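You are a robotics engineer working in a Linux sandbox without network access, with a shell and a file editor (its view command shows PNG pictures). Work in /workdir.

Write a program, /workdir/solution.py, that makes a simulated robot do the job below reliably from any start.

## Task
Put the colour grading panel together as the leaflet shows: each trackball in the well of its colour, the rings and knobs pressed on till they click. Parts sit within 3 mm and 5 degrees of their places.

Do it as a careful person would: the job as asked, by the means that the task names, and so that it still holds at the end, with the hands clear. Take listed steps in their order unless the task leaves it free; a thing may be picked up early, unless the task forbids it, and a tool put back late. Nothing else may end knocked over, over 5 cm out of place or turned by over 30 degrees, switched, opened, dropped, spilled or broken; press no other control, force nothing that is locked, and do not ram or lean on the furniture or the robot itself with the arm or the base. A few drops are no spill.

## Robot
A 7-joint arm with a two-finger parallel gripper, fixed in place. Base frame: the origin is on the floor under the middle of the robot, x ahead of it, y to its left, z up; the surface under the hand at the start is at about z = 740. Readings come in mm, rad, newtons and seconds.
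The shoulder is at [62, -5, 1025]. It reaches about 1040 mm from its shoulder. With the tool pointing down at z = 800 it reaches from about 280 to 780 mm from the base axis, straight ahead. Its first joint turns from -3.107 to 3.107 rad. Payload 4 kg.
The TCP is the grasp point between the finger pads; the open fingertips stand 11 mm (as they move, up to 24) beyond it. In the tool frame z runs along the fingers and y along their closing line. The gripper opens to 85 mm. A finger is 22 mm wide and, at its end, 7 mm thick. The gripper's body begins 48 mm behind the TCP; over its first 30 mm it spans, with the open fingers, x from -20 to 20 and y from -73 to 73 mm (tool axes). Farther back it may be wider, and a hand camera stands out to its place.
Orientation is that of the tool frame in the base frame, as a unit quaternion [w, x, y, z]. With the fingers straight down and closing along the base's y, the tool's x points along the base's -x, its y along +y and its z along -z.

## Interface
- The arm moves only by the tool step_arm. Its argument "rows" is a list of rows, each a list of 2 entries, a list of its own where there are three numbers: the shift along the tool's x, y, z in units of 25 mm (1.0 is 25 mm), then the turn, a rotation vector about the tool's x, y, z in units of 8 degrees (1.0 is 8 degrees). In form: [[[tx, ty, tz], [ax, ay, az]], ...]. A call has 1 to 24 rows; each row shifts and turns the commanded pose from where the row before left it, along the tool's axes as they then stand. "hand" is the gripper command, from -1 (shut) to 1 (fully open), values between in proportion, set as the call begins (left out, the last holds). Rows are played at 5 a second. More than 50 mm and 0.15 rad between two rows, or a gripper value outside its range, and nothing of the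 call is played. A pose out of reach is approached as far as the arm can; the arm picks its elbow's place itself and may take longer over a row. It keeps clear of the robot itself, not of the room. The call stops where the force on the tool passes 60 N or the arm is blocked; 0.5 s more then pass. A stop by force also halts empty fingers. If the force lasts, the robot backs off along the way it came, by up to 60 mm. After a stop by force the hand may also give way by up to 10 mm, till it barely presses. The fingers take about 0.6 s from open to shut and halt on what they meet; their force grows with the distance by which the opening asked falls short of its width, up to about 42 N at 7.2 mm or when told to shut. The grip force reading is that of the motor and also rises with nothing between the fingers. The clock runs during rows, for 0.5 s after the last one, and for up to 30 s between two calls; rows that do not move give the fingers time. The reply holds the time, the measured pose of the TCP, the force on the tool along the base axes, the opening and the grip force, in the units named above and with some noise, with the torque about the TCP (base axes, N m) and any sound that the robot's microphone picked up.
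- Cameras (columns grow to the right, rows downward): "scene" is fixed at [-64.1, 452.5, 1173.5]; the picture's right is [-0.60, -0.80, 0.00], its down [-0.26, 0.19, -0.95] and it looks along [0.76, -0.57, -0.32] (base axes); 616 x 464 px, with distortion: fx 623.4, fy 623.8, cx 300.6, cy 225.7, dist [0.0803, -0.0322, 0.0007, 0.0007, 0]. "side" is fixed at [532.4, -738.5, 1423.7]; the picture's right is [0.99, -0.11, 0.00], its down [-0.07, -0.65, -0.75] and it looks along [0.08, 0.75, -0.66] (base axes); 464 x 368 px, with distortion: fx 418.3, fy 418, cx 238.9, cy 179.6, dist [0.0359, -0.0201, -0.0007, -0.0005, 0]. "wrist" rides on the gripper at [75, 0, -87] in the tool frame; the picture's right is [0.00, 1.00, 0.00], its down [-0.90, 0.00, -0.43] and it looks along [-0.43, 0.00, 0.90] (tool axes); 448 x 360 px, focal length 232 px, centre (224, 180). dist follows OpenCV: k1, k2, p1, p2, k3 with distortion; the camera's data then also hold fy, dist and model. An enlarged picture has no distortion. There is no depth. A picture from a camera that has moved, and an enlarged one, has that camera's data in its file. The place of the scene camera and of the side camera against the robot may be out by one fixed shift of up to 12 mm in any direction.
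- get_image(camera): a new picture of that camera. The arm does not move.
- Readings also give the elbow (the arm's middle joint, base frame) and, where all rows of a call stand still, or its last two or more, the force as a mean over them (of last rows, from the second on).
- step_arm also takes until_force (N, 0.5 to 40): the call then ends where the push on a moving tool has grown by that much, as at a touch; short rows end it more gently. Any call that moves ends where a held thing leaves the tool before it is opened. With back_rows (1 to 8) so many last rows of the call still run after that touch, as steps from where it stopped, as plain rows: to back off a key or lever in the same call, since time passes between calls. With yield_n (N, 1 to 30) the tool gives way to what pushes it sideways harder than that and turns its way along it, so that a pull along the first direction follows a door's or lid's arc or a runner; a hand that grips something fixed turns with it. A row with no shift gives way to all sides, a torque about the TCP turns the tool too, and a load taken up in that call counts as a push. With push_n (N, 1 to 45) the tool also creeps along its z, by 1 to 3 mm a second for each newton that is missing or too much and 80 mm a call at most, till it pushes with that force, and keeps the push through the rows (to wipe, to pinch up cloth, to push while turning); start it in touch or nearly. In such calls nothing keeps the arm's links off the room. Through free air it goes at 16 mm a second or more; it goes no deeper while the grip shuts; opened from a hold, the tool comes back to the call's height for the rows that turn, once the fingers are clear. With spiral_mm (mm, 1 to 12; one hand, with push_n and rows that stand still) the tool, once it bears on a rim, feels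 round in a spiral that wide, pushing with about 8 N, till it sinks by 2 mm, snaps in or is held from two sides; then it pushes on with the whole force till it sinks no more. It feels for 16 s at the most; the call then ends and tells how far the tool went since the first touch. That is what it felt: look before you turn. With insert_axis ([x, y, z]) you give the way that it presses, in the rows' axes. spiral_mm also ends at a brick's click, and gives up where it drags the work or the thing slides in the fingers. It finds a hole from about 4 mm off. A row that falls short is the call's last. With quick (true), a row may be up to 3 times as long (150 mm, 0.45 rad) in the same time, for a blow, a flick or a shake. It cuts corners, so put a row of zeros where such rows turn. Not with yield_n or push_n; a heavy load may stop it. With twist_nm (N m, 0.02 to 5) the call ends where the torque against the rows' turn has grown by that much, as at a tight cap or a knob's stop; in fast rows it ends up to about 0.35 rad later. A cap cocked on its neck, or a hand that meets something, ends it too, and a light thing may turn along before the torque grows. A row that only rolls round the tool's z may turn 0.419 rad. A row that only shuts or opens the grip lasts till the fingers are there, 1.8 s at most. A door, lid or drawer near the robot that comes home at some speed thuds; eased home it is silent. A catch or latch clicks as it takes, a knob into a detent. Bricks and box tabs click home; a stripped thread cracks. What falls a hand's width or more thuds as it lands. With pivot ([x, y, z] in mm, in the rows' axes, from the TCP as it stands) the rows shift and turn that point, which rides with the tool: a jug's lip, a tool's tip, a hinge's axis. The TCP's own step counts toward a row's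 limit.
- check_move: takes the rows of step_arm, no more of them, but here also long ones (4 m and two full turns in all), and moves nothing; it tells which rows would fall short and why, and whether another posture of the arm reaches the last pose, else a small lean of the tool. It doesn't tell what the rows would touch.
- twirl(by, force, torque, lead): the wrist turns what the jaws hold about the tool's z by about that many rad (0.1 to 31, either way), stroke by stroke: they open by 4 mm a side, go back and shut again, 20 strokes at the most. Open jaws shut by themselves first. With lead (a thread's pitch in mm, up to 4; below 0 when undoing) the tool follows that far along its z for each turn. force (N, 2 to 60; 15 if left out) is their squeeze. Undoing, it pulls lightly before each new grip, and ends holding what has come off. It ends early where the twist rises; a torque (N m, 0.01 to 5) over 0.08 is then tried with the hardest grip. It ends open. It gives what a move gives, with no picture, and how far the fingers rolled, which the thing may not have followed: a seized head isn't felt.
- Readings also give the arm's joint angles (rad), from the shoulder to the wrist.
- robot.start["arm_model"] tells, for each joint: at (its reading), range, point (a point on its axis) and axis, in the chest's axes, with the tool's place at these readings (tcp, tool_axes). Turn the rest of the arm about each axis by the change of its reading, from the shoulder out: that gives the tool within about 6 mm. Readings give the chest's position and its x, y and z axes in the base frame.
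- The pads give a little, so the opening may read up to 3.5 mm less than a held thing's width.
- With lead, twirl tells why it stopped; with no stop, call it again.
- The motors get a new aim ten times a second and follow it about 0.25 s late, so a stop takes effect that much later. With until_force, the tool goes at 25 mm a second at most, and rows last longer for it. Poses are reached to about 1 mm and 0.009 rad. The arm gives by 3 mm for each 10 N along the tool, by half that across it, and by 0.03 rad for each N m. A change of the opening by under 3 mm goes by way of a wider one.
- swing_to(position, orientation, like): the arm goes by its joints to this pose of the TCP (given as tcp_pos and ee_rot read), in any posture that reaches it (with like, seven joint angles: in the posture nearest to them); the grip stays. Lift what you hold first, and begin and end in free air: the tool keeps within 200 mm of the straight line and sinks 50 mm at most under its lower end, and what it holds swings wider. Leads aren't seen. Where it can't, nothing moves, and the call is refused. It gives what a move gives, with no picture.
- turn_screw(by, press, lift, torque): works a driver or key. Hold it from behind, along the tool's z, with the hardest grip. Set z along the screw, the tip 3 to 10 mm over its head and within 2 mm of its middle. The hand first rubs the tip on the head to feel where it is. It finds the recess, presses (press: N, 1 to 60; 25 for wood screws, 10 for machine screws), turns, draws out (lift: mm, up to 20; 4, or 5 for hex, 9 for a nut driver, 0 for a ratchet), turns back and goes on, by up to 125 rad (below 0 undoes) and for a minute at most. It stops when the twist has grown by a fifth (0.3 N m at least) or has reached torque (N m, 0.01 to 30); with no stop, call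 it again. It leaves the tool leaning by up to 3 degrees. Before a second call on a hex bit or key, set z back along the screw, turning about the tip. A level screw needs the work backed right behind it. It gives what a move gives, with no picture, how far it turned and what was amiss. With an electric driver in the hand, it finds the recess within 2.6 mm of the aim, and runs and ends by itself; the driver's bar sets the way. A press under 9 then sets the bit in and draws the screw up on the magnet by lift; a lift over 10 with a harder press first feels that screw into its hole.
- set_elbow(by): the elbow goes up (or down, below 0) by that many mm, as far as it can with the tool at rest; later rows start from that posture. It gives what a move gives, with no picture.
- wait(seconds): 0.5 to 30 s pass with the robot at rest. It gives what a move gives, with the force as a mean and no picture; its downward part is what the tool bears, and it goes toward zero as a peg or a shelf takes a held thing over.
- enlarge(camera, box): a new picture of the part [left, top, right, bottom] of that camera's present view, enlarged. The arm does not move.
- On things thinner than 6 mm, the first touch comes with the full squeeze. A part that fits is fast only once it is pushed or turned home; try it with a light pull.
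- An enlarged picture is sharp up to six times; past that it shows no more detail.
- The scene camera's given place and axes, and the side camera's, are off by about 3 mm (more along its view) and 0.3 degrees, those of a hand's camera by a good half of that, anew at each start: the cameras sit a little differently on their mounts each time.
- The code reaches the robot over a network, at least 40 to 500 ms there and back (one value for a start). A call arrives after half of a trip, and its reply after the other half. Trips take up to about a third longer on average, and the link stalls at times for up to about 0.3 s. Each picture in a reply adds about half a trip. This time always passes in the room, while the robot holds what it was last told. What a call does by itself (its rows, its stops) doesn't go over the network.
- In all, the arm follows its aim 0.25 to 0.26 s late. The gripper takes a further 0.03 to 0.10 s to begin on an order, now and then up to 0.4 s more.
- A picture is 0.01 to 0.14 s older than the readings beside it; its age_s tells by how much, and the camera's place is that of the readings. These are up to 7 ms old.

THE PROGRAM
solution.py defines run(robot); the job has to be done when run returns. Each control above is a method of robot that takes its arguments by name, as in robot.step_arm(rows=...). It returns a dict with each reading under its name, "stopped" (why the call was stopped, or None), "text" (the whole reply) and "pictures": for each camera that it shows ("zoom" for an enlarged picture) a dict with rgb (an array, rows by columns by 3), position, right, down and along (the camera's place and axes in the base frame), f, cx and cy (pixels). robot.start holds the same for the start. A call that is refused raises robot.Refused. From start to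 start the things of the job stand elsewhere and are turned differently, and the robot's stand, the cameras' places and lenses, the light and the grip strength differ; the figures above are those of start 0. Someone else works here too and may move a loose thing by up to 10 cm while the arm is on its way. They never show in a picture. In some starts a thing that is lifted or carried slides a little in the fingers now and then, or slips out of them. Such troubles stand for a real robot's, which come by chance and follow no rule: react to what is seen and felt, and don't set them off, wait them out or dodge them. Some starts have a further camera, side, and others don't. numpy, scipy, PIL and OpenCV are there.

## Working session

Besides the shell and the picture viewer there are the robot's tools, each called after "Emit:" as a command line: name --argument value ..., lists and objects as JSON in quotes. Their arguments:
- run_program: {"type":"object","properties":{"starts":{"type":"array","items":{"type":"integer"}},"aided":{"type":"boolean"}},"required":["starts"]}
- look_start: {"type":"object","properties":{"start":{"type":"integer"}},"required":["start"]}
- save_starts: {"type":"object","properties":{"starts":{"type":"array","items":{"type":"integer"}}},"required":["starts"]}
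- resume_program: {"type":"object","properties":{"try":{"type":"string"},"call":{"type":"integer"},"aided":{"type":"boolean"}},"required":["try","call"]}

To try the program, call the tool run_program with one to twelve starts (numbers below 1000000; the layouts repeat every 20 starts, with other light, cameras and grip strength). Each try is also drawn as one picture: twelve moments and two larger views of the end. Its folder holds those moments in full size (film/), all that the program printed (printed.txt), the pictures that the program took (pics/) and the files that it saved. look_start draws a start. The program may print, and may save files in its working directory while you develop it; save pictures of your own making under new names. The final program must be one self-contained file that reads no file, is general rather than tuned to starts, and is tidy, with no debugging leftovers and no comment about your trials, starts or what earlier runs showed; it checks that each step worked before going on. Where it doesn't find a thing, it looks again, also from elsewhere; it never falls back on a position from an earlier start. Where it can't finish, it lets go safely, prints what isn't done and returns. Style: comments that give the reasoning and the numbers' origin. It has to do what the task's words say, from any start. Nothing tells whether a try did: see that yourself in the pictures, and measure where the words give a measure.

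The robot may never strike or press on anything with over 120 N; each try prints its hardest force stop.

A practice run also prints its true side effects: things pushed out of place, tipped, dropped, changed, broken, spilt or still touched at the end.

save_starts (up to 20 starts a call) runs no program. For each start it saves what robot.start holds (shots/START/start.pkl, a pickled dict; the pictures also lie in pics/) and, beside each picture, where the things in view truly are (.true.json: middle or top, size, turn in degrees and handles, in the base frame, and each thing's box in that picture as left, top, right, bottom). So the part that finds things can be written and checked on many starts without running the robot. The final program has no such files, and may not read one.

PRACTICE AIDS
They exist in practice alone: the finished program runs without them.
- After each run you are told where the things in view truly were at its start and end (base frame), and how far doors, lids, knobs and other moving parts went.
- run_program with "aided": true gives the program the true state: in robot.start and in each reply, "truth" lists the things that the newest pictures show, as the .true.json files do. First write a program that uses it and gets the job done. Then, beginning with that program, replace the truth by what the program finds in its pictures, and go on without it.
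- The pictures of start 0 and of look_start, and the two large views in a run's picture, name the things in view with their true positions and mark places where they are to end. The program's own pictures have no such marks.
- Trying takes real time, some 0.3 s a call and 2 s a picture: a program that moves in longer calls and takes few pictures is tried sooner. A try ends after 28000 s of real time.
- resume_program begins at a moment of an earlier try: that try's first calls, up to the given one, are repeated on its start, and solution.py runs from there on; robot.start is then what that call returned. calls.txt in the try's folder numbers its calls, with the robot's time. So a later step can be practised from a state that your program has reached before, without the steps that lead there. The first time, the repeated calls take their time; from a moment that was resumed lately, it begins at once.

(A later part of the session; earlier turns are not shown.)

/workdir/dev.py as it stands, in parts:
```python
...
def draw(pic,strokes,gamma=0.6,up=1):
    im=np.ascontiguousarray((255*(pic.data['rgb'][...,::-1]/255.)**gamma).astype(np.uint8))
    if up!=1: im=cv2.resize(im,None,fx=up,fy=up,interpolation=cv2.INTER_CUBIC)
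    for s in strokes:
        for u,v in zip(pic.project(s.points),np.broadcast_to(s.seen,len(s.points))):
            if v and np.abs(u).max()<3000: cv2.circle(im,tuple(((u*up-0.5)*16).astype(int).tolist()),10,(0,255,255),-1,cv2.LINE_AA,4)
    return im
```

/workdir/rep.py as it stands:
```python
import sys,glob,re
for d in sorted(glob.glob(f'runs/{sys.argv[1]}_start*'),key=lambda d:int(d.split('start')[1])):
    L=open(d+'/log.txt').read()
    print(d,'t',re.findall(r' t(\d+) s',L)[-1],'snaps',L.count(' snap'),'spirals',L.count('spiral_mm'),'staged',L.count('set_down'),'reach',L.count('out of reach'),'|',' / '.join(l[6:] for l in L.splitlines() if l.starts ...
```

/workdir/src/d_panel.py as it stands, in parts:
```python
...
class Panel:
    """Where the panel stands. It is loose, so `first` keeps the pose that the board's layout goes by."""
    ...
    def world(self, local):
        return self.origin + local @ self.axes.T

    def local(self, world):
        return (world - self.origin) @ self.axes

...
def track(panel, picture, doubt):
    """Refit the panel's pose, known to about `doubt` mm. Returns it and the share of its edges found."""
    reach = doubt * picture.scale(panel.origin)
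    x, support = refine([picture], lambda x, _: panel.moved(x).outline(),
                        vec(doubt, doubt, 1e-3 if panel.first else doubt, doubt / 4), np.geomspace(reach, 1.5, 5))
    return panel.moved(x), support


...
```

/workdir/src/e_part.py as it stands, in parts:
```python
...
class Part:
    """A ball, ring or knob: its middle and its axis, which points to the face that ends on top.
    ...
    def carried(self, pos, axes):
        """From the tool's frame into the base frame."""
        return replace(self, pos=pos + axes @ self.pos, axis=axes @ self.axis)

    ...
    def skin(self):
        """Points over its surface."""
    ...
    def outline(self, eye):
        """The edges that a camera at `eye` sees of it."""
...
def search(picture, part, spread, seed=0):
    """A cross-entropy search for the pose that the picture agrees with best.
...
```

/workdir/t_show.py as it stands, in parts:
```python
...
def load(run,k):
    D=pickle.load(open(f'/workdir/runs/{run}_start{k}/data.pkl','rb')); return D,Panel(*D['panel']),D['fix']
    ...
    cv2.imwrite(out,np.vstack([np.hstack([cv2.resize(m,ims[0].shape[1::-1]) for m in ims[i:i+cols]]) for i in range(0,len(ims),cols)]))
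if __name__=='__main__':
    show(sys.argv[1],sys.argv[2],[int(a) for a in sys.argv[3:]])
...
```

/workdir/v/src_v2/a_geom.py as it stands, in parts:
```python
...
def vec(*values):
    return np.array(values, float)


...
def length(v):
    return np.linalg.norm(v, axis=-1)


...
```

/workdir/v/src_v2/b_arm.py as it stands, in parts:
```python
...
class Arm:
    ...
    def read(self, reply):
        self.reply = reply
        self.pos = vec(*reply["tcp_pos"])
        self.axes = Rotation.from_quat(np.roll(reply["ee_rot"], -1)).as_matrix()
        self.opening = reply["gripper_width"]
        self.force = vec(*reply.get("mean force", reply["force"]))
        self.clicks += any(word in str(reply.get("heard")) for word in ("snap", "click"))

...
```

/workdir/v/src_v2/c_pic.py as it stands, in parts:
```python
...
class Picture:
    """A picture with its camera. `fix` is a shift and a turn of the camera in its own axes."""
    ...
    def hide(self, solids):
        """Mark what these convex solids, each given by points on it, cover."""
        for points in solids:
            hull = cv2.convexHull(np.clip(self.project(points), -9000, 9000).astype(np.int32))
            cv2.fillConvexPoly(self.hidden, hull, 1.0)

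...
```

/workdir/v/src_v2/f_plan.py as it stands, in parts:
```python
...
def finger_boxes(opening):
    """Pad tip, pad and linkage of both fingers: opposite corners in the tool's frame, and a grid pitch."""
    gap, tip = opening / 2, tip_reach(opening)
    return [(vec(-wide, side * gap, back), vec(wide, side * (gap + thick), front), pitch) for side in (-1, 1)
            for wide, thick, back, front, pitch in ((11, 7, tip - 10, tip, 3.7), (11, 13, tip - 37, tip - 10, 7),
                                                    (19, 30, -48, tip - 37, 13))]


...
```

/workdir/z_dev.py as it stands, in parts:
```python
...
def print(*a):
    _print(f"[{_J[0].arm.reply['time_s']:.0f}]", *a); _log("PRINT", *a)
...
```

Emit:
run_program --starts '[45,50,55,53,57,43,44,56,46,48,54,40]'

```text
start 45: the program ran to its end; ended at 368 s after 232 calls; force stops 0; side effects: none; picture: runs/017_start45/film.png
truly, at the start (base frame, mm): blue trackball middle [636.0, 166.0, 769.0], turned -103.0 degrees; green trackball middle [422.0, 87.0, 769.0], turned -18.0 degrees; red trackball middle [510.0, 197.0, 769.0], turned -116.0 degrees; trackball ring middle [384.0, -296.0, 754.0], turned 103.0 degrees; trackball ring middle [647.0, -283.0, 758.0], turned 52.0 degrees; trackball ring middle [534.0, -377.0, 756.0], turned -37.0 degrees; panel knob middle [410.0, 38.0, 760.0], turned 167.0 degrees; panel knob middle [375.0, -96.0, 749.0], turned 178.0 degrees; panel knob middle [449.0, -214.0, 760.0], turned 130.0 degrees; panel knob middle [602.0, -358.0, 760.0], turned -113.0 degrees
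truly, at the end (base frame, mm): blue trackball middle [555.0, 15.0, 784.0], turned -120.0 degrees; green trackball middle [555.0, -70.0, 784.0], turned -49.0 degrees; red trackball middle [556.0, -155.0, 784.0], turned 135.0 degrees; trackball ring middle [555.0, -70.0, 786.0], turned 123.0 degrees; trackball ring middle [555.0, 15.0, 786.0], turned 82.0 degrees; trackball ring middle [555.0, -155.0, 786.0], turned 32.0 degrees; panel knob middle [627.0, 35.0, 790.0], turned 157.0 degrees; panel knob middle [627.0, -105.0, 790.0], turned -172.0 degrees; panel knob middle [627.0, -35.0, 790.0], turned 160.0 degrees; panel knob middle [627.0, -175.0, 790.0], turned -113.0 degrees; grading panel middle [585.0, -70.0, 771.0], turned -90.0 degrees; panel parts board middle [540.0, -70.0, 761.0], turned -90.0 degrees; grading panel leaflet middle [888.0, -129.0, 873.0], turned -90.0 degrees
[364] The panel is together.

start 50: the program ran to its end; ended at 370 s after 250 calls; force stops 0; side effects: none; picture: runs/017_start50/film.png
truly, at the start (base frame, mm): blue trackball middle [712.0, -87.0, 758.0], turned -71.0 degrees; green trackball middle [667.0, 75.0, 769.0], turned -31.0 degrees; red trackball middle [402.0, -18.0, 769.0], turned 90.0 degrees; trackball ring middle [618.0, -424.0, 757.0], turned 141.0 degrees; trackball ring middle [380.0, -326.0, 753.0], turned 13.0 degrees; trackball ring middle [662.0, -328.0, 758.0], turned 173.0 degrees; panel knob middle [379.0, 51.0, 750.0], turned 89.0 degrees; panel knob middle [500.0, 56.0, 760.0], turned -118.0 degrees; panel knob middle [462.0, -273.0, 760.0], turned 80.0 degrees; panel knob middle [717.0, -34.0, 749.0], turned -33.0 degrees
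truly, at the end (base frame, mm): blue trackball middle [555.0, -35.0, 784.0], turned -42.0 degrees; green trackball middle [555.0, -120.0, 784.0], turned -101.0 degrees; red trackball middle [555.0, -205.0, 784.0], turned 70.0 degrees; trackball ring middle [555.0, -205.0, 786.0], turned 128.0 degrees; trackball ring middle [555.0, -120.0, 786.0], turned 32.0 degrees; trackball ring middle [555.0, -35.0, 786.0], turned -126.0 degrees; panel knob middle [627.0, -225.0, 790.0], turned -84.0 degrees; panel knob middle [627.0, -85.0, 790.0], turned -122.0 degrees; panel knob middle [627.0, -155.0, 790.0], turned 99.0 degrees; panel knob middle [627.0, -15.0, 790.0], turned -54.0 degrees; grading panel middle [585.0, -120.0, 771.0], turned -90.0 degrees; panel parts board middle [540.0, -120.0, 761.0], turned -90.0 degrees; grading panel leaflet middle [866.0, -146.0, 873.0], turned -95.0 degrees
[368] The panel is together.

start 55: the program ran to its end; ended at 391 s after 244 calls; force stops 0; side effects: none; picture: runs/017_start55/film.png
truly, at the start (base frame, mm): blue trackball middle [512.0, -109.0, 769.0], turned -22.0 degrees; green trackball middle [420.0, -40.0, 758.0], turned -85.0 degrees; red trackball middle [567.0, 244.0, 769.0], turned -75.0 degrees; trackball ring middle [480.0, -301.0, 758.0], turned 83.0 degrees; trackball ring middle [497.0, -208.0, 758.0], turned -100.0 degrees; trackball ring middle [673.0, -327.0, 756.0], turned 128.0 degrees; panel knob middle [559.0, -222.0, 760.0], turned -47.0 degrees; panel knob middle [727.0, 221.0, 760.0], turned 23.0 degrees; panel knob middle [437.0, -128.0, 749.0], turned 80.0 degrees; panel knob middle [429.0, 64.0, 750.0], turned -93.0 degrees
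truly, at the end (base frame, mm): blue trackball middle [604.0, 65.0, 784.0], turned -2.0 degrees; green trackball middle [605.0, -20.0, 784.0], turned -75.0 degrees; red trackball middle [605.0, -105.0, 784.0], turned -165.0 degrees; trackball ring middle [605.0, -20.0, 786.0], turned 123.0 degrees; trackball ring middle [605.0, 65.0, 786.0], turned -60.0 degrees; trackball ring middle [605.0, -105.0, 786.0], turned 167.0 degrees; panel knob middle [677.0, 15.0, 790.0], turned -27.0 degrees; panel knob middle [677.0, 85.0, 790.0], turned 33.0 degrees; panel knob middle [677.0, -55.0, 790.0], turned 79.0 degrees; panel knob middle [677.0, -125.0, 790.0], turned 119.0 degrees; grading panel middle [635.0, -20.0, 771.0], turned -90.0 degrees; panel parts board middle [590.0, -20.0, 761.0], turned -90.0 degrees; grading panel leaflet middle [917.0, -89.0, 873.0], turned -87.0 degrees
[387] The panel is together.

start 53: the program ran to its end; ended at 423 s after 267 calls; force stops 0; side effects: none; picture: runs/017_start53/film.png
truly, at the start (base frame, mm): blue trackball middle [681.0, 199.0, 769.0], turned -178.0 degrees; green trackball middle [555.0, 80.0, 769.0], turned 149.0 degrees; red trackball middle [505.0, 242.0, 769.0], turned -48.0 degrees; trackball ring middle [523.0, -143.0, 758.0], turned 122.0 degrees; trackball ring middle [525.0, -49.0, 758.0], turned -50.0 degrees; trackball ring middle [714.0, -278.0, 755.0], turned -129.0 degrees; panel knob middle [514.0, -214.0, 760.0], turned 29.0 degrees; panel knob middle [532.0, 25.0, 760.0], turned -149.0 degrees; panel knob middle [815.0, 137.0, 749.0], turned -81.0 degrees; panel knob middle [476.0, 91.0, 750.0], turned -97.0 degrees; panel parts board middle [640.0, 30.0, 761.0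], turned -90.0 degrees; grading panel middle [685.0, 30.0, 771.0], turned -90.0 degrees
truly, at the end (base frame, mm): blue trackball middle [655.0, 115.0, 784.0], turned 122.0 degrees; green trackball middle [655.0, 30.0, 784.0], turned 138.0 degrees; red trackball middle [655.0, -55.0, 784.0], turned -78.0 degrees; trackball ring middle [655.0, 30.0, 786.0], turned 142.0 degrees; trackball ring middle [655.0, 115.0, 786.0], turned -30.0 degrees; trackball ring middle [655.0, -55.0, 786.0], turned -97.0 degrees; panel knob middle [727.0, 65.0, 790.0], turned 59.0 degrees; panel knob middle [727.0, 135.0, 790.0], turned -136.0 degrees; panel knob middle [727.0, -5.0, 790.0], turned -80.0 degrees; panel knob middle [727.0, -75.0, 790.0], turned 110.0 degrees; grading panel middle [685.0, 30.0, 771.0], turned -90.0 degrees; panel parts board middle [640.0, 30.0, 761.0], turned -90.0 degrees; grading panel leaflet middle [981.0, 48.0, 873.0], turned -98.0 degrees
[231] Trying again: the panel is no longer where it was.
[260] Trying again: the fingers missed the knob.
[419] The panel is together.

start 57: the program ran to its end; ended at 376 s after 244 calls; force stops 0; side effects: none; picture: runs/017_start57/film.png
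truly, at the start (base frame, mm): blue trackball middle [547.0, 76.0, 769.0], turned -120.0 degrees; green trackball middle [676.0, 103.0, 769.0], turned -14.0 degrees; red trackball middle [478.0, 123.0, 769.0], turned -2.0 degrees; trackball ring middle [513.0, -408.0, 758.0], turned 89.0 degrees; trackball ring middle [446.0, -320.0, 757.0], turned 50.0 degrees; trackball ring middle [745.0, -384.0, 754.0], turned 33.0 degrees; panel knob middle [471.0, 68.0, 760.0], turned 3.0 degrees; panel knob middle [755.0, -9.0, 749.0], turned 70.0 degrees; panel knob middle [425.0, -204.0, 749.0], turned 0.0 degrees; panel knob middle [431.0, -112.0, 750.0], turned -82.0 degrees; panel parts board middle [590.0, -170.0, 761.0], turned -90.0 degrees; grading panel middle [635.0, -170.0, 771.0], turned -90.0 degrees
truly, at the end (base frame, mm): blue trackball middle [605.0, -85.0, 784.0], turned -161.0 degrees; green trackball middle [605.0, -170.0, 784.0], turned -46.0 degrees; red trackball middle [605.0, -255.0, 784.0], turned -42.0 degrees; trackball ring middle [605.0, -170.0, 786.0], turned 109.0 degrees; trackball ring middle [605.0, -85.0, 786.0], turned 68.0 degrees; trackball ring middle [605.0, -255.0, 786.0], turned 71.0 degrees; panel knob middle [677.0, -205.0, 790.0], turned -27.0 degrees; panel knob middle [677.0, -65.0, 790.0], turned 60.0 degrees; panel knob middle [677.0, -135.0, 790.0], turned 10.0 degrees; panel knob middle [677.0, -275.0, 790.0], turned -178.0 degrees; grading panel middle [635.0, -170.0, 771.0], turned -90.0 degrees; panel parts board middle [590.0, -170.0, 761.0], turned -90.0 degrees; grading panel leaflet middle [923.0, -273.0, 873.0], turned -90.0 degrees
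[374] The panel is together.

start 43: the program ran to its end; ended at 406 s after 251 calls; force stops 0; side effects: none; picture: runs/017_start43/film.png
truly, at the start (base frame, mm): blue trackball middle [431.0, 170.0, 769.0], turned 107.0 degrees; green trackball middle [369.0, -16.0, 758.0], turned -118.0 degrees; red trackball middle [463.0, 23.0, 769.0], turned 10.0 degrees; trackball ring middle [667.0, -336.0, 758.0], turned -3.0 degrees; trackball ring middle [410.0, -241.0, 758.0], turned 88.0 degrees; trackball ring middle [541.0, -373.0, 757.0], turned -16.0 degrees; panel knob middle [698.0, -34.0, 749.0], turned -87.0 degrees; panel knob middle [429.0, -351.0, 760.0], turned -127.0 degrees; panel knob middle [549.0, 95.0, 760.0], turned -91.0 degrees; panel knob middle [598.0, -390.0, 750.0], turned -5.0 degrees; grading panel middle [585.0, -70.0, 771.0], turned -90.0 degrees; panel parts board middle [540.0, -70.0, 761.0], turned -90.0 degrees
truly, at the end (base frame, mm): blue trackball middle [554.0, 15.0, 784.0], turned 86.0 degrees; green trackball middle [555.0, -71.0, 784.0], turned -129.0 degrees; red trackball middle [555.0, -155.0, 784.0], turned -8.0 degrees; trackball ring middle [555.0, -70.0, 786.0], turned 57.0 degrees; trackball ring middle [555.0, 15.0, 786.0], turned 126.0 degrees; trackball ring middle [555.0, -155.0, 786.0], turned 53.0 degrees; panel knob middle [627.0, -35.0, 790.0], turned -107.0 degrees; panel knob middle [627.0, -105.0, 790.0], turned -97.0 degrees; panel knob middle [627.0, 35.0, 790.0], turned -160.0 degrees; panel knob middle [627.0, -175.0, 790.0], turned -2.0 degrees; grading panel middle [585.0, -70.0, 771.0], turned -90.0 degrees; panel parts board middle [540.0, -70.0, 761.0],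 turned -90.0 degrees; grading panel leaflet middle [887.0, -115.0, 873.0], turned -90.0 degrees
[402] The panel is together.

start 44: the program ran to its end; ended at 413 s after 255 calls; force stops 0; side effects: none; picture: runs/017_start44/film.png
truly, at the start (base frame, mm): blue trackball middle [777.0, 161.0, 769.0], turned -161.0 degrees; green trackball middle [569.0, 154.0, 769.0], turned -44.0 degrees; red trackball middle [475.0, 129.0, 758.0], turned -34.0 degrees; trackball ring middle [519.0, -206.0, 758.0], turned 133.0 degrees; trackball ring middle [647.0, -281.0, 758.0], turned -154.0 degrees; trackball ring middle [537.0, -92.0, 758.0], turned 156.0 degrees; panel knob middle [547.0, 213.0, 760.0], turned 42.0 degrees; panel knob middle [486.0, 37.0, 750.0], turned 94.0 degrees; panel knob middle [554.0, -298.0, 760.0], turned 170.0 degrees; panel knob middle [481.0, -295.0, 749.0], turned -23.0 degrees; panel parts board middle [640.0, -20.0, 761.0], turned -90.0 degrees; grading panel middle [685.0, -20.0, 771.0], turned -90.0 degrees
truly, at the end (base frame, mm): blue trackball middle [655.0, 65.0, 784.0], turned -151.0 degrees; green trackball middle [655.0, -20.0, 784.0], turned -64.0 degrees; red trackball middle [655.0, -105.0, 784.0], turned -56.0 degrees; trackball ring middle [655.0, -20.0, 786.0], turned 153.0 degrees; trackball ring middle [655.0, -105.0, 786.0], turned -74.0 degrees; trackball ring middle [655.0, 65.0, 786.0], turned 177.0 degrees; panel knob middle [727.0, 85.0, 790.0], turned 114.0 degrees; panel knob middle [727.0, -125.0, 790.0], turned -82.0 degrees; panel knob middle [727.0, 15.0, 790.0], turned -160.0 degrees; panel knob middle [727.0, -55.0, 790.0], turned -23.0 degrees; grading panel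 middle [685.0, -20.0, 771.0], turned -90.0 degrees; panel parts board middle [640.0, -20.0, 761.0], turned -90.0 degrees; grading panel leaflet middle [957.0, -35.0, 873.0], turned -82.0 degrees
[408] The panel is together.

start 56: the program ran to its end; ended at 413 s after 235 calls; force stops 0; side effects: none; picture: runs/017_start56/film.png
truly, at the start (base frame, mm): blue trackball middle [731.0, 246.0, 769.0], turned -73.0 degrees; green trackball middle [619.0, 260.0, 769.0], turned -56.0 degrees; red trackball middle [580.0, -62.0, 769.0], turned 35.0 degrees; trackball ring middle [577.0, -305.0, 758.0], turned -142.0 degrees; trackball ring middle [699.0, -291.0, 758.0], turned 61.0 degrees; trackball ring middle [845.0, -270.0, 754.0], turned 4.0 degrees; panel knob middle [511.0, -49.0, 749.0], turned 160.0 degrees; panel knob middle [523.0, 126.0, 749.0], turned 155.0 degrees; panel knob middle [527.0, -214.0, 749.0], turned 128.0 degrees; panel knob middle [520.0, 166.0, 749.0], turned -155.0 degrees
truly, at the end (base frame, mm): blue trackball middle [706.0, 65.0, 784.0], turned -13.0 degrees; green trackball middle [706.0, -19.0, 784.0], turned -87.0 degrees; red trackball middle [706.0, -105.0, 784.0], turned 35.0 degrees; trackball ring middle [705.0, -20.0, 786.0], turned -112.0 degrees; trackball ring middle [705.0, 65.0, 786.0], turned 157.0 degrees; trackball ring middle [705.0, -105.0, 786.0], turned 24.0 degrees; panel knob middle [777.0, 15.0, 790.0], turned 134.0 degrees; panel knob middle [777.0, 85.0, 790.0], turned 120.0 degrees; panel knob middle [777.0, -55.0, 790.0], turned 129.0 degrees; panel knob middle [777.0, -125.0, 790.0], turned 175.0 degrees; grading panel middle [735.0, -20.0, 771.0], turned -90.0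 degrees; panel parts board middle [690.0, -20.0, 761.0], turned -90.0 degrees; grading panel leaflet middle [1032.0, 56.0, 873.0], turned -110.0 degrees
[408] The panel is together.

start 46: the program ran to its end; ended at 340 s after 235 calls; force stops 0; side effects: none; picture: runs/017_start46/film.png
truly, at the start (base frame, mm): blue trackball middle [375.0, 152.0, 758.0], turned -17.0 degrees; green trackball middle [375.0, 23.0, 758.0], turned 45.0 degrees; red trackball middle [540.0, 235.0, 769.0], turned -172.0 degrees; trackball ring middle [403.0, -91.0, 758.0], turned 176.0 degrees; trackball ring middle [489.0, -266.0, 758.0], turned 45.0 degrees; trackball ring middle [582.0, -195.0, 758.0], turned -18.0 degrees; panel knob middle [486.0, -130.0, 760.0], turned 94.0 degrees; panel knob middle [613.0, 319.0, 760.0], turned -126.0 degrees; panel knob middle [440.0, 140.0, 760.0], turned -68.0 degrees; panel knob middle [574.0, -288.0, 750.0], turned 179.0 degrees; panel parts board middle [540.0, 30.0, 761.0], turned -90.0 degrees; grading panel middle [585.0, 30.0, 771.0], turned -90.0 degrees
truly, at the end (base frame, mm): blue trackball middle [554.0, 115.0, 784.0], turned -19.0 degrees; green trackball middle [555.0, 30.0, 784.0], turned 35.0 degrees; red trackball middle [555.0, -54.0, 784.0], turned 148.0 degrees; trackball ring middle [555.0, 115.0, 786.0], turned -163.0 degrees; trackball ring middle [489.0, -266.0, 758.0], turned 45.0 degrees; trackball ring middle [555.0, 30.0, 786.0], turned 3.0 degrees; panel knob middle [627.0, -5.0, 790.0], turned 94.0 degrees; panel knob middle [627.0, 135.0, 790.0], turned -146.0 degrees; panel knob middle [627.0, 65.0, 790.0], turned -78.0 degrees; panel knob middle [627.0, -75.0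, 790.0], turned 114.0 degrees; grading panel middle [585.0, 30.0, 771.0], turned -90.0 degrees; panel parts board middle [540.0, 30.0, 761.0], turned -90.0 degrees; grading panel leaflet middle [878.0, -52.0, 873.0], turned -99.0 degrees
[188] Giving up: a ring is threaded on a closed handle of the board.
[338] Not done: ring

start 48: the program ran to its end; ended at 347 s after 212 calls; force stops 0; side effects: none; picture: runs/017_start48/film.png
truly, at the start (base frame, mm): blue trackball middle [713.0, 221.0, 769.0], turned -24.0 degrees; green trackball middle [483.0, 91.0, 769.0], turned 176.0 degrees; red trackball middle [710.0, 150.0, 769.0], turned -129.0 degrees; trackball ring middle [621.0, -272.0, 758.0], turned -94.0 degrees; trackball ring middle [680.0, -378.0, 755.0], turned 93.0 degrees; trackball ring middle [546.0, -369.0, 758.0], turned 117.0 degrees; panel knob middle [653.0, 228.0, 760.0], turned 85.0 degrees; panel knob middle [454.0, 47.0, 760.0], turned -71.0 degrees; panel knob middle [518.0, -59.0, 760.0], turned 157.0 degrees; panel knob middle [560.0, -245.0, 760.0], turned -154.0 degrees; panel parts board middle [590.0, -70.0, 761.0], turned -90.0 degrees; grading panel middle [635.0, -70.0, 771.0], turned -90.0 degrees
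truly, at the end (base frame, mm): blue trackball middle [605.0, 15.0, 784.0], turned -23.0 degrees; green trackball middle [605.0, -70.0, 784.0], turned 157.0 degrees; red trackball middle [605.0, -155.0, 784.0], turned -149.0 degrees; trackball ring middle [605.0, 15.0, 786.0], turned -64.0 degrees; trackball ring middle [605.0, -70.0, 786.0], turned 99.0 degrees; trackball ring middle [546.0, -369.0, 758.0], turned 117.0 degrees; panel knob middle [677.0, -175.0, 790.0], turned 45.0 degrees; panel knob middle [677.0, -35.0, 790.0], turned -81.0 degrees; panel knob middle [677.0, 35.0, 790.0], turned 168.0 degrees; panel knob middle [677.0, -105.0, 790.0], turned -134.0 degrees; grading panel middle [635.0, -70.0, 771.0], turned -90.0 degrees; panel parts board middle [590.0, -70.0, 761.0], turned -90.0 degrees; grading panel leaflet middle [896.0, -104.0, 873.0], turned -82.0 degrees
[216] Giving up: a ring is threaded on a closed handle of the board.
[343] Not done: ring

start 54: the program ran to its end; ended at 376 s after 211 calls; force stops 0; side effects: none; picture: runs/017_start54/film.png
truly, at the start (base frame, mm): blue trackball middle [648.0, 241.0, 769.0], turned 69.0 degrees; green trackball middle [712.0, 280.0, 769.0], turned 16.0 degrees; red trackball middle [586.0, 86.0, 769.0], turned -115.0 degrees; trackball ring middle [488.0, -286.0, 754.0], turned -40.0 degrees; trackball ring middle [594.0, -319.0, 758.0], turned -36.0 degrees; trackball ring middle [791.0, -264.0, 755.0], turned 137.0 degrees; panel knob middle [513.0, -46.0, 760.0], turned -37.0 degrees; panel knob middle [529.0, 108.0, 760.0], turned 118.0 degrees; panel knob middle [472.0, 209.0, 749.0], turned -113.0 degrees; panel knob middle [468.0, 137.0, 749.0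], turned -177.0 degrees; panel parts board middle [640.0, -20.0, 761.0], turned -90.0 degrees; grading panel middle [685.0, -20.0, 771.0], turned -90.0 degrees
truly, at the end (base frame, mm): blue trackball middle [655.0, 65.0, 784.0], turned -1.0 degrees; green trackball middle [655.0, -20.0, 784.0], turned -4.0 degrees; red trackball middle [655.0, -105.0, 784.0], turned -109.0 degrees; trackball ring middle [655.0, -20.0, 786.0], turned -9.0 degrees; trackball ring middle [594.0, -319.0, 758.0], turned -36.0 degrees; trackball ring middle [655.0, 65.0, 786.0], turned -171.0 degrees; panel knob middle [727.0, 15.0, 790.0], turned -28.0 degrees; panel knob middle [727.0, 85.0, 790.0], turned 118.0 degrees; panel knob middle [727.0, -125.0, 790.0], turned -154.0 degrees; panel knob middle [727.0, -55.0, 790.0], turned 164.0 degrees; grading panel middle [685.0, -20.0, 771.0], turned -90.0 degrees; panel parts board middle [640.0, -20.0, 761.0], turned -90.0 degrees; grading panel leaflet middle [905.0, 28.0, 873.0], turned -93.0 degrees
[240] Giving up: a ring is threaded on a closed handle of the board.
[370] Not done: ring

start 40: the program ran to its end; ended at 348 s after 228 calls; force stops 0; side effects: none; picture: runs/017_start40/film.png
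truly, at the start (base frame, mm): blue trackball middle [568.0, 109.0, 769.0], turned 110.0 degrees; green trackball middle [698.0, 237.0, 769.0], turned -142.0 degrees; red trackball middle [521.0, -52.0, 769.0], turned -128.0 degrees; trackball ring middle [551.0, -179.0, 758.0], turned -67.0 degrees; trackball ring middle [691.0, -311.0, 758.0], turned 149.0 degrees; trackball ring middle [507.0, -316.0, 754.0], turned -115.0 degrees; panel knob middle [765.0, -183.0, 760.0], turned -8.0 degrees; panel knob middle [623.0, -290.0, 760.0], turned -120.0 degrees; panel knob middle [481.0, 112.0, 750.0], turned 90.0 degrees; panel knob middle [517.0, 164.0, 760.0], turned -140.0 degrees
truly, at the end (base frame, mm): blue trackball middle [655.0, 65.0, 784.0], turned 110.0 degrees; green trackball middle [656.0, -20.0, 784.0], turned -133.0 degrees; red trackball middle [655.0, -105.0, 784.0], turned -125.0 degrees; trackball ring middle [655.0, 65.0, 786.0], turned -37.0 degrees; trackball ring middle [691.0, -311.0, 758.0], turned 149.0 degrees; trackball ring middle [655.0, -20.0, 786.0], turned -135.0 degrees; panel knob middle [727.0, 15.0, 790.0], turned 22.0 degrees; panel knob middle [727.0, -55.0, 790.0], turned -31.0 degrees; panel knob middle [727.0, -125.0, 790.0], turned 48.0 degrees; panel knob middle [727.0, 85.0, 790.0], turned -150.0 degrees; grading panel middle [685.0, -20.0, 771.0], turned -90.0 degrees; panel parts board middle [640.0, -20.0, 761.0], turned -90.0 degrees; grading panel leaflet middle [971.0, -116.0, 873.0], turned -84.0 degrees
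[187] Giving up: a ring is threaded on a closed handle of the board.
[346] Not done: ring
```

```bash
cd /workdir && python rep.py 017 | cut -c1-200; grep -n -B16 -A62 "panel is no longer" runs/017_start53/log.txt | cut -c1-190 | grep -v "^[0-9]*-loose"
```

```text
runs/017_start40 t 346 snaps 6 spirals 0 staged 1 reach 0 | Giving up: a ring is threaded on a closed handle of the board. / Not done: ring 
runs/017_start43 t 402 snaps 7 spirals 0 staged 1 reach 0 | The panel is together. 
runs/017_start44 t 408 snaps 7 spirals 0 staged 1 reach 0 | The panel is together. 
runs/017_start45 t 364 snaps 7 spirals 1 staged 0 reach 0 | The panel is together. 
runs/017_start46 t 338 snaps 6 spirals 1 staged 1 reach 0 | Giving up: a ring is threaded on a closed handle of the board. / Not done: ring 
runs/017_start48 t 343 snaps 6 spirals 0 staged 0 reach 0 | Giving up: a ring is threaded on a closed handle of the board. / Not done: ring 
runs/017_start50 t 368 snaps 7 spirals 1 staged 1 reach 0 | The panel is together. 
runs/017_start53 t 419 snaps 7 spirals 0 staged 2 reach 0 | Trying again: the panel is no longer where it was. / Trying again: the fingers missed the knob. / The panel is together. 
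runs/017_start54 t 370 snaps 6 spirals 1 staged 0 reach 0 | Giving up: a ring is threaded on a closed handle of the board. / Not done: ring 
runs/017_start55 t 387 snaps 7 spirals 0 staged 1 reach 0 | The panel is together. 
runs/017_start56 t 408 snaps 7 spirals 0 staged 1 reach 0 | The panel is together. 
runs/017_start57 t 374 snaps 7 spirals 1 staged 1 reach 0 | The panel is together. 
201-look_at knob[130.2 106.9 -30.5] t0 h-176 s0.98
202-  #132 pic 32
203- -> knob[130.4 106.8 -30.5] t0 h-3 s0.98
204-plan 2.4 held[-6.   0.  20.9] lean20.0 roll0.0 s0.00 slack 7 slide [0. 0. 0.] pick [128.9 106.8  -8.8] goal knob[ 42.  105.   11.5] t0 h0 s0.00 1.7s
205-  #133 t220 step_ 2 {'hand': -0.19} [128.5 106.3  31.7] y-0 l20 F[0.  0.  0.2] w34.7  
206-  #134 t221 step_ 3 {'until_force': 6} [128.7 106.1  22.4] y0 l20 F[-0.4 -1.  -0.8] w34.7  
207-  #135 t223 step_ 4 {'until_force': 6} [128.7 107.3   7.1] y0 l20 F[0.4 0.  0.1] w34.7  
208-  #136 t224 step_ 4 {'until_force': 6} [129.  107.4  -8. ] y0 l20 F[ 0.  -0.1  0.4] w34.7  
209-  #137 t225 step_ 1 {'until_force': 4} [129.3 106.1  -8.1] y0 l20 F[1.4 0.3 0.6] w34.7  
210-  #138 t226 step_ 1 {'until_force': 4} [128.8 107.   -9.3] y0 l20 F[ 0.5  0.1 -0.2] w34.7  
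211-  #139 t227 step_ 2 {'hand': -1.0} [128.7 107.1  -9.5] y0 l20 F[0.4 0.5 0.9] w20.1  
212-  #140 t228 step_ 2 {'until_force': 12} [128.5 107.   -3.2] y0 l20 F[ 0.3 -0.3  0.8] w20.1  
213-press_on
214-  #141 t231 step_ 10  [ 39.6 103.3  59. ] y10 l20 F[0.4 1.4 0.4] w20.1  
215-  #142 pic 33
216-track [1.6 0.7 0. ] -1.15 s0.50
217:PRINT Trying again: the panel is no longer where it was.
218-recover
219-set_down
220-  #143 t236 step_ 22  [  43.5 -215.3   11.1] y-20 l20 F[0.  0.6 0.1] w20.1  
221-  #144 t238 step_ 7 {'until_force': 2.5} [  44.4 -215.5    1.2] y-20 l20 F[ 0.9 -0.2  1.4] w20.1  stopped in row 7: the force on the tool changed by as much as was asked; the commanded p
222-let_go
223-  #145 t240 step_ 2 {'hand': -0.31} [  44.4 -215.5    1.2] y-20 l20 F[ 0.7 -0.1  0.5] w28.9  
224-  #146 t242 step_ 8  [  43.8 -215.3   60.7] y-20 l20 F[-0.2  0.8  0.3] w28.9  
225-  #147 t243 step_ 2  [  43.6 -215.3   60.4] y-20 l20 F[ 0.3 -0.2  0.2] w28.9  
226-  #148 t246 step_ 9 {'hand': 1.0} [-50.5  -4.5 231.9] y3 l10 F[ 0.1 -0.2 -0.2] w85.3  
227-  #149 pic 34
228-track [ 0.3  0.4 -0. ] -0.03 s1.00
229-plan 0.0 held[ 0.   0.  19.4] lean0.0 roll0.0 s0.00 slack 7 slide [0. 0. 0.] pick [-152.8   -5.3   -0.1] goal knob[ 42.  105.   11.5] t0 h0 s0.00 0.3s
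230-  #150 t248 step_ 7 {'hand': -0.19} [-152.6   -5.2   58.2] y0 l0 F[0.1 0.3 0. ] w35.1  
231-look_at knob[-152.8   -5.3  -19.5] t0 h3 s0.94
232-  #151 pic 35
233- -> knob[-153.2   -5.3  -19.5] t0 h-180 s0.99
234-plan 0.0 held[ 0.   0.  19.4] lean0.0 roll0.0 s0.00 slack 7 slide [0. 0. 0.] pick [-153.2   -5.3   -0.1] goal knob[ 42.  105.   11.5] t0 h0 s0.00 0.2s
235-  #152 t251 step_ 1 {'hand': -0.19} [-152.7   -5.4   42.2] y0 l0 F[-0.5 -0.4 -0.4] w35.1  
236-  #153 t252 step_ 3 {'until_force': 6} [-153.5   -5.9   29.7] y0 l0 F[-0.6  0.1 -0.2] w35.1  
237-  #154 t254 step_ 3 {'until_force': 6} [-153.2   -4.9   16.2] y0 l0 F[-0.4  0.2  0.8] w35.1  
238-  #155 t255 step_ 4 {'until_force': 6} [-153.3   -5.1   -0.4] y0 l0 F[-0.2 -0.1  0.3] w35.1  
239-  #156 t256 step_ 2 {'hand': -1.0} [-153.4   -5.1    0.6] y0 l0 F[-0.8 -0.1 -0.3] w0.1  
240-  #157 t258 step_ 2 {'hand': -0.19} [-153.3   -4.9   -0.6] y0 l0 F[ 0.1 -0.1 -0.5] w34.7  
241-search_near
242-  #158 t260 step_ 9 {'hand': 1.0} [-203.8  -10.6  203.1] y4 l10 F[ 0.  -1.1  0.2] w85.0  
243-  #159 pic 36
245-PRINT Trying again: the fingers missed the knob.
246-recover
247-  #160 t263 step_ 2  [-203.5  -10.5  202.9] y4 l10 F[-0.2 -0.9 -0.3] w85.0  
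248-  #161 t265 step_ 5 {'hand': 1.0} [-50.5  -3.8 230.2] y3 l10 F[ 1.1 -0.6 -1.3] w85.0  
249-  #162 pic 37
250-track [ 0.1 -0.1 -0. ] -0.00 s1.00
251-plan 0.0 held[ 0.   0.  19.4] lean0.0 roll0.0 s0.00 slack 7 slide [0. 0. 0.] pick [-110.1  -41.6   -0.1] goal knob[ 42.  105.   11.5] t0 h0 s0.00 0.2s
252-  #163 t267 step_ 6 {'hand': -0.19} [-108.4  -41.6   56.9] y-0 l0 F[ 0.3 -1.   0.5] w34.4  
253-look_at knob[-110.1  -41.6  -19.5] t0 h147 s0.96
254-  #164 pic 38
255- -> knob[-110.1  -41.6  -19.5] t0 h-173 s0.99
256-plan 0.0 held[ 0.   0.  19.4] lean0.0 roll0.0 s0.00 slack 7 slide [0. 0. 0.] pick [-110.1  -41.6   -0.1] goal knob[ 42.  105.   11.5] t0 h0 s0.00 0.2s
257-  #165 t270 step_ 1 {'hand': -0.19} [-109.3  -41.2   42.4] y-0 l0 F[ 0.1 -0.5  0. ] w34.4  
258-  #166 t271 step_ 3 {'until_force': 6} [-110.9  -42.1   29.7] y-0 l0 F[ 0.3  1.1 -0.5] w34.4  
259-  #167 t272 step_ 3 {'until_force': 6} [-110.8  -41.    15.3] y-0 l0 F[-0.6 -0.8  0.4] w34.4  
260-  #168 t274 step_ 4 {'until_force': 6} [-110.3  -41.4    0.5] y-0 l0 F[0.1 0.  0.1] w34.4  
261-  #169 t275 step_ 2 {'hand': -1.0} [-110.3  -41.4    1.4] y-0 l0 F[-0.5  0.   0.2] w19.9  
262-  #170 t276 step_ 2 {'until_force': 12} [-110.2  -42.1    7.3] y-0 l0 F[ 0.8 -0.4 -0.9] w19.9  
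263-press_on
264-  #171 t280 step_ 15  [ 41.  105.1  59.4] y10 l0 F[ 0.5  0.3 -0.1] w19.9  
265-  #172 pic 39
266-track [-0.1 -0.3  0. ] 0.00 s0.78
267-load held[ 0.2  0.  20.9] lean0.0 roll0.0 s0.99
268-  #173 pic 40
269- -> held[ 0.   0.  20.3] lean-0.6 roll0.6 s1.04
270-  #174 t282 step_ 2 {'until_force': 6} [ 41.7 105.1  51.5] y10 l1 F[-0.5  0.5 -0.1] w19.9  
271-  #175 t283 step_ 1 {'until_force': 9} [ 41.8 105.5  47.6] y10 l1 F[ 0.  -0.8 -0.3] w19.9  
272-  #176 t284 step_ 1 {'until_force': 9} [ 42.1 105.7  42.3] y10 l1 F[-0.2 -0.2 -0.5] w19.9  
273-  #177 t286 step_ 11 {'until_force': 9} [ 41.9 105.2  31.6] y10 l1 F[-3.9 -0.6  6.6] w19.9 snap 
274-  #178 t287 step_ 1  [ 41.9 105.1  31.5] y10 l1 F[-3.3 -1.1  4.8] w19.9  
275-let_go
276-  #179 t289 step_ 2 {'hand': -0.31} [ 41.9 105.1  31.4] y10 l1 F[-0.3 -0.7 -0.2] w30.2  
277-  #180 t290 step_ 5  [ 42.7 106.   58.8] y10 l1 F[0.  0.3 0. ] w30.2  
278-===== fit knob[42.  35.  11.5] t0 h0 s0.00
279-  #181 t293 step_ 9 {'hand': 1.0} [-263.8   48.3   63.2] y13 l10 F[ 0.2 -1.4 -0.1] w85.2  
```

```bash
cd /workdir && ls runs | head -30 | tr '\n' ' '; for d in runs/00[2-9]_start0*; do echo "== $d"; head -c 1800 $d/printed.txt | cut -c1-170; done | head -120
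```

```text
002_start4 003_start4 004_start0 004_start5 005_start0 006_start0 007_start0 008_start4 009_start4 010_start12 010_start16 010_start2 010_start3 011_start0 011_start1 011_start10 011_start13 011_start14 011_start15 011_start17 011_start18 011_start5 011_start6 011_start7 011_start8 012_start1 012_start7 013_start0 013_start10 013_start12 == runs/004_start0
[{'name': 'blue trackball', 'centre': [568.0, 109.0, 769.0], 'size': [36.0, 36.0, 36.0], 'yaw': 110.0, 'tilt': 0, 'foot_top_z': [751.0, 787.0]}, {'name': 'green trackball
green trackball 5.2 [695.1, 232.2, 858.2] [-0.34 -0.11  0.  ] F [0.4, -
== runs/005_start0
== runs/006_start0
== runs/007_start0
```

```bash
cd /workdir && grep -h "^track" runs/01[4567]*/log.txt | sed 's/.* s//' | sort | head -40 | tr '\n' ' '; grep -B1 -H "^track.* s0.[0-6]" runs/01[4567]*/log.txt | cut -c1-100; python t_show.py 017 53 33 39 37; ls runs/007_start0 runs/006_start0; cat e7.py | head -60
```

```text
0.50 0.56 0.56 0.58 0.61 0.61 0.66 0.67 0.68 0.69 0.71 0.71 0.72 0.72 0.72 0.75 0.75 0.76 0.76 0.77 0.77 0.77 0.77 0.78 0.79 0.79 0.80 0.80 0.80 0.81 0.81 0.82 0.82 0.82 0.82 0.82 0.83 0.83 0.83 0.84 runs/015_start21/log.txt-  #221 pic 45
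runs/015_start21/log.txt:track [1.5 1.  0. ] -1.35 s0.56
--
runs/015_start22/log.txt-  #232 pic 60
runs/015_start22/log.txt:track [-0.5  0.6  0. ] 0.02 s0.68
--
runs/016_start22/log.txt-  #197 pic 41
runs/016_start22/log.txt:track [0.1 0.6 0. ] -0.06 s0.69
--
runs/017_start40/log.txt-  #209 pic 45
runs/017_start40/log.txt:track [ 0.1 -0.1  0. ] -0.05 s0.61
--
runs/017_start46/log.txt-  #134 pic 31
runs/017_start46/log.txt:track [-0.1 -0.1  0. ] -0.00 s0.67
--
runs/017_start53/log.txt-  #142 pic 33
runs/017_start53/log.txt:track [1.6 0.7 0. ] -1.15 s0.50
--
runs/017_start55/log.txt-  #224 pic 47
runs/017_start55/log.txt:track [ 0.3 -0.   0. ] -0.27 s0.61
--
runs/017_start56/log.txt-  #159 pic 34
runs/017_start56/log.txt:track [0.6 0.2 0. ] 0.12 s0.58
--
runs/017_start56/log.txt-  #215 pic 43
runs/017_start56/log.txt:track [0.2 0.3 0. ] -0.13 s0.56
--
runs/017_start57/log.txt-  #148 pic 33
runs/017_start57/log.txt:track [-0.1 -0.3 -0. ] -0.02 s0.66
runs/006_start0:
ballheld.pkl
ballheld.png
ballin.pkl
ballin.png
ballin2.pkl
ballin2.png
calls.txt
film
film.png
handle.pkl
handle.png
knobheld.pkl
knobheld.png
knobon.pkl
knobon.png
knobon2.pkl
knobon2.png
knobon3.pkl
knobon3.png
knobover.pkl
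knobover.png
log.txt
panel.pkl
panel.png
pics
printed.txt
ringheld.pkl
ringheld.png
ringon.pkl
ringon.png
ringon2.pkl
ringon2.png
ringon3.pkl
ringon3.png
solution.py

runs/007_start0:
calls.txt
film
film.png
log.txt
pics
printed.txt
shaftlow.pkl
shaftlow.png
shaftlow2.pkl
shaftlow2.png
solution.py
thr0.pkl
thr0.png
thr1.pkl
thr1.png
thr2.pkl
thr2.png
thr3.pkl
thr3.png
thr4.pkl
thr4.png
thr5.pkl
thr5.png
top0.pkl
top0.png
top1.pkl
top1.png
top2.pkl
top2.png
top3.pkl
top3.png
top4.pkl
top4.png
top5.pkl
top5.png
welllow.pkl
welllow.png
def run(robot):
    a=Arm(robot)
    a.swing(a.p,ori(0))
    C=A(685,-20,779)
    def pick(B,w,lean,op,foot):
        R=ori(0,lean); l=np.radians(lean)
        corner=A(B[0]-11*np.cos(l)*(1-lean/40),B[1],foot+2)
        t=corner+11*R[:,0]-tip(w)*R[:,2]
        a.go(t+[0,0,80],R,hand=op/42.5-1); a.go(t+[0,0,8]); a.go(t,still=1); fine(a,t); a.hand(0); a.show('grip')
        off=a.p-A(B[0],B[1],foot); a.go(a.cp+[0,0,75]); return off
    def probe(s,off,top,offs,depth):
        for o in offs:
            t=s+off+[o[0],o[1],0]; t[2]=top+off[2]+2
            a.go(t,step=20,still=1); fine(a,t); p0=a.p.copy()
            a.go(a.cp-[0,0,depth+2],step=1,until_force=3); print(o,'start',np.round(p0-s-off,1)[:2],'end',np.round(a.p-s-off,1),(a.o['stopped'] or '')[:18],a.o.get('heard'),a.o['force'])
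            a.go(a.cp+[0,0,depth+3],step=4)
    for B,foot,s,lean in [(A(554,-298,760),751,C+[42,-105,0],0),(A(481,-295,749),740,C+[42,-35,0],20)]:
        off=pick(B,20,lean,40,foot); zoomat(a,a.p-off+[0,0,10],40,f'kh{lean}'); print(a.near(a.p-off),a.p-off)
        a.go(s+off+[0,0,35])
        probe(s,off,791,[(0,1),(0,1.5),(0,2),(0,2.5),(1.5,0),(-1.5,0),(2.2,0),(-2.2,0)] if lean==0 else [(1.5,0),(-1.5,0)],4)
        t=s+off+[2.5,-2,13.5]; a.go(t,still=1); fine(a,t); a.show('before')
        a.take(robot.step_arm(rows=[Z]*3,push_n=10,spiral_mm=5,insert_axis=list(a.cR.T@A(0,0,-1)))); a.show('spiral'); a.cp=a.p.copy()
        print(a.o['text'].split('\n')[-5:]); zoomat(a,s,40,f'kn{lean}'); print(a.near(s+[0,0,10]))
        a.hand(36); a.show('open'); a.go(a.p+[0,0,70])
    for B,w,lean in [(A(537,-92,758),C+[-30,0,0],0),(A(519,-206,758),C+[-30,85,0],25)]:
        off=pick(B,58,lean,76,751); zoomat(a,a.p-off+[0,0,10],90,f'rh{lean}'); print(a.near(a.p-off),a.p-off)
        a.go(w+off+[0,0,35])
        probe(w,off,785,[(0,1),(0,1.5),(0,2),(0,3),(2,0),(-2,0)] if lean==0 else [(2,0),(-2,0)],3)
        t=w+off+[2.5,-2,7]; a.go(t,still=1); fine(a,t); a.show('before')
        a.take(robot.step_arm(rows=[Z]*3,push_n=10,spiral_mm=5,insert_axis=list(a.cR.T@A(0,0,-1)))); a.show('spiral'); a.cp=a.p.copy()
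        zoomat(a,w,90,f'rn{lean}'); print(a.near(w+[0,0,10]))
        a.hand(72); a.show('open'); a.go(a.p+[0,0,70])
```

View /workdir/v/show.png

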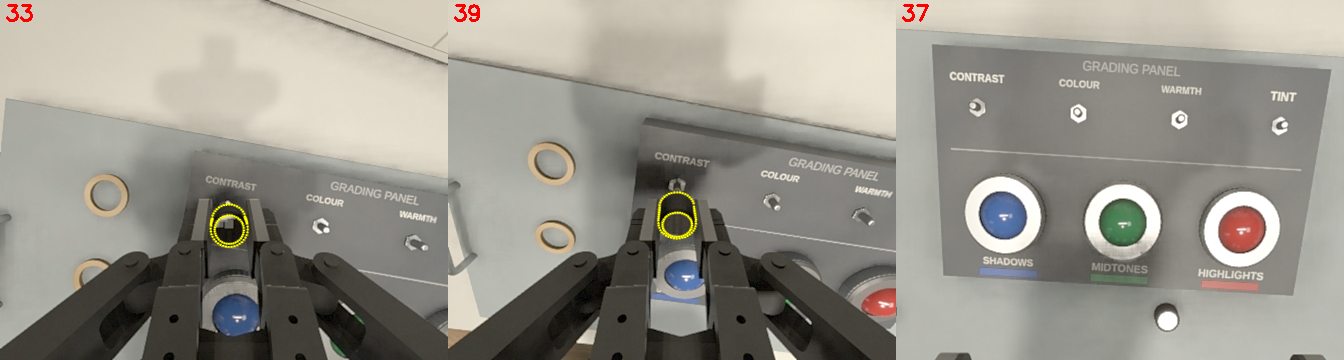

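```bash
cd /workdir && cat > t_trk.py <<'EOF'
from t_show import *
import re
def cases():
    for d in sorted(glob.glob('runs/01[4567]_start*')):
        run,k=d[5:8],d.split('start')[1]; D,P,fix=load(run,k); L=open(d+'/log.txt').read()
        m=re.search(r'panel \[([^\]]*)\] (\S+)',L); P=Panel(vec(*m.group(1).split()),float(m.group(2))); P=replace(P,first=P)
        fitted=[];cur=None
        for m in re.finditer(r'===== fit (?:\w+ )?(\w+)\[([^\]]*)\]|pic (\d+)\ntrack',L):
            if m.group(1):
                if cur: fitted.append(cur)
                cur=Part(m.group(1),P.world(vec(*m.group(2).split())))
            elif cur and D['pics'][int(m.group(3))]['held']: yield (run,k,int(m.group(3))),D['pics'][int(m.group(3))],P,fix,list(fitted),cur
def pic_of(s,fix,fitted,body):
    pic=Picture(s['pic'],fix)
    boxes=finger_boxes(s['opening']+1)+([(vec(-20,-73,-78),vec(20,73,-48),20)] if body else [])
    pic.hide([s['pos']+np.array(list(itertools.product(*zip(lo,hi))))@s['axes'].T for lo,hi,_ in boxes])
    pic.hide([p.skin() for p in fitted+[Part(**s['held']).carried(s['pos'],s['axes'])]])
    return pic
if __name__=='__main__':
  R={}
  for key,s,P,fix,fitted,cur in cases():
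    for body in (0,1):
        pic=pic_of(s,fix,fitted,body)
        for doubt in (5,1):
            Q,sup=track(P,pic,doubt); e=Q.world(P.local(cur.pos))-cur.pos
            R.setdefault((body,doubt),[]).append((length(e),abs(Q.yaw-P.yaw),sup))
            if length(e)>1.2 or abs(Q.yaw-P.yaw)>0.5 or sup<0.6: print(key,body,doubt,e[:2],round(Q.yaw-P.yaw,2),round(sup,2))
    if key==('017','53',33): im=draw(pic,P.outline(),up=2); im[cv2.resize(pic.hidden,None,fx=2,fy=2)>0.5,0]=160; cv2.imwrite('v/a.png',im)
  for k,v in R.items(): print(k,len(v),np.percentile(v,[0,2,50,95,100],axis=0).T.round(2).tolist())
EOF
OMP_NUM_THREADS=1 python t_trk.py
```

```text
('015', '21', 45) 0 5 [3.38 0.27] -1.28 0.55
('015', '21', 45) 0 1 [0.23 0.02] 0.01 0.53
('015', '21', 45) 1 5 [3.38 0.27] -1.28 0.61
('015', '21', 45) 1 1 [0.23 0.02] 0.01 0.54
('015', '32', 62) 1 5 [3.14 0.16] -1.56 0.52
('015', '32', 65) 1 5 [3.65 0.07] -1.87 0.53
('016', '32', 45) 1 5 [2.87 0.5 ] -1.28 0.64
('016', '32', 51) 1 5 [2.15 0.16] -1.42 0.59
('016', '32', 60) 1 5 [2.26 0.42] 0.99 0.74
('017', '40', 45) 0 5 [-0.16 -0.14] -0.09 0.59
('017', '40', 45) 0 1 [-0.13 -0.14] -0.07 0.59
('017', '50', 47) 1 5 [2.27 0.25] 0.82 0.6
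('017', '53', 33) 0 5 [ 3.41 -0.27] -1.12 0.49
('017', '53', 33) 1 5 [ 1.38 -0.27] -0.42 0.64
('017', '56', 34) 0 5 [-0.07  0.44] 0.17 0.57
('017', '56', 34) 0 1 [-0.01  0.28] 0.12 0.54
('017', '56', 43) 0 5 [0.12 0.15] -0.1 0.55
('017', '56', 43) 0 1 [0.14 0.13] -0.08 0.56
(0, 5) 244 [[0.01, 0.03, 0.23, 0.56, 3.42], [0.0, 0.0, 0.03, 0.12, 1.28], [0.49, 0.62, 0.97, 1.0, 1.02]]
(0, 1) 244 [[0.01, 0.04, 0.23, 0.51, 0.77], [0.0, 0.0, 0.03, 0.1, 0.16], [0.53, 0.66, 0.97, 1.0, 1.02]]
(1, 5) 244 [[0.01, 0.04, 0.24, 0.67, 3.65], [0.0, 0.0, 0.03, 0.14, 1.87], [0.52, 0.63, 0.98, 1.0, 1.02]]
(1, 1) 244 [[0.0, 0.04, 0.23, 0.51, 0.77], [0.0, 0.0, 0.03, 0.09, 0.16], [0.54, 0.74, 0.98, 1.0, 1.02]]
```

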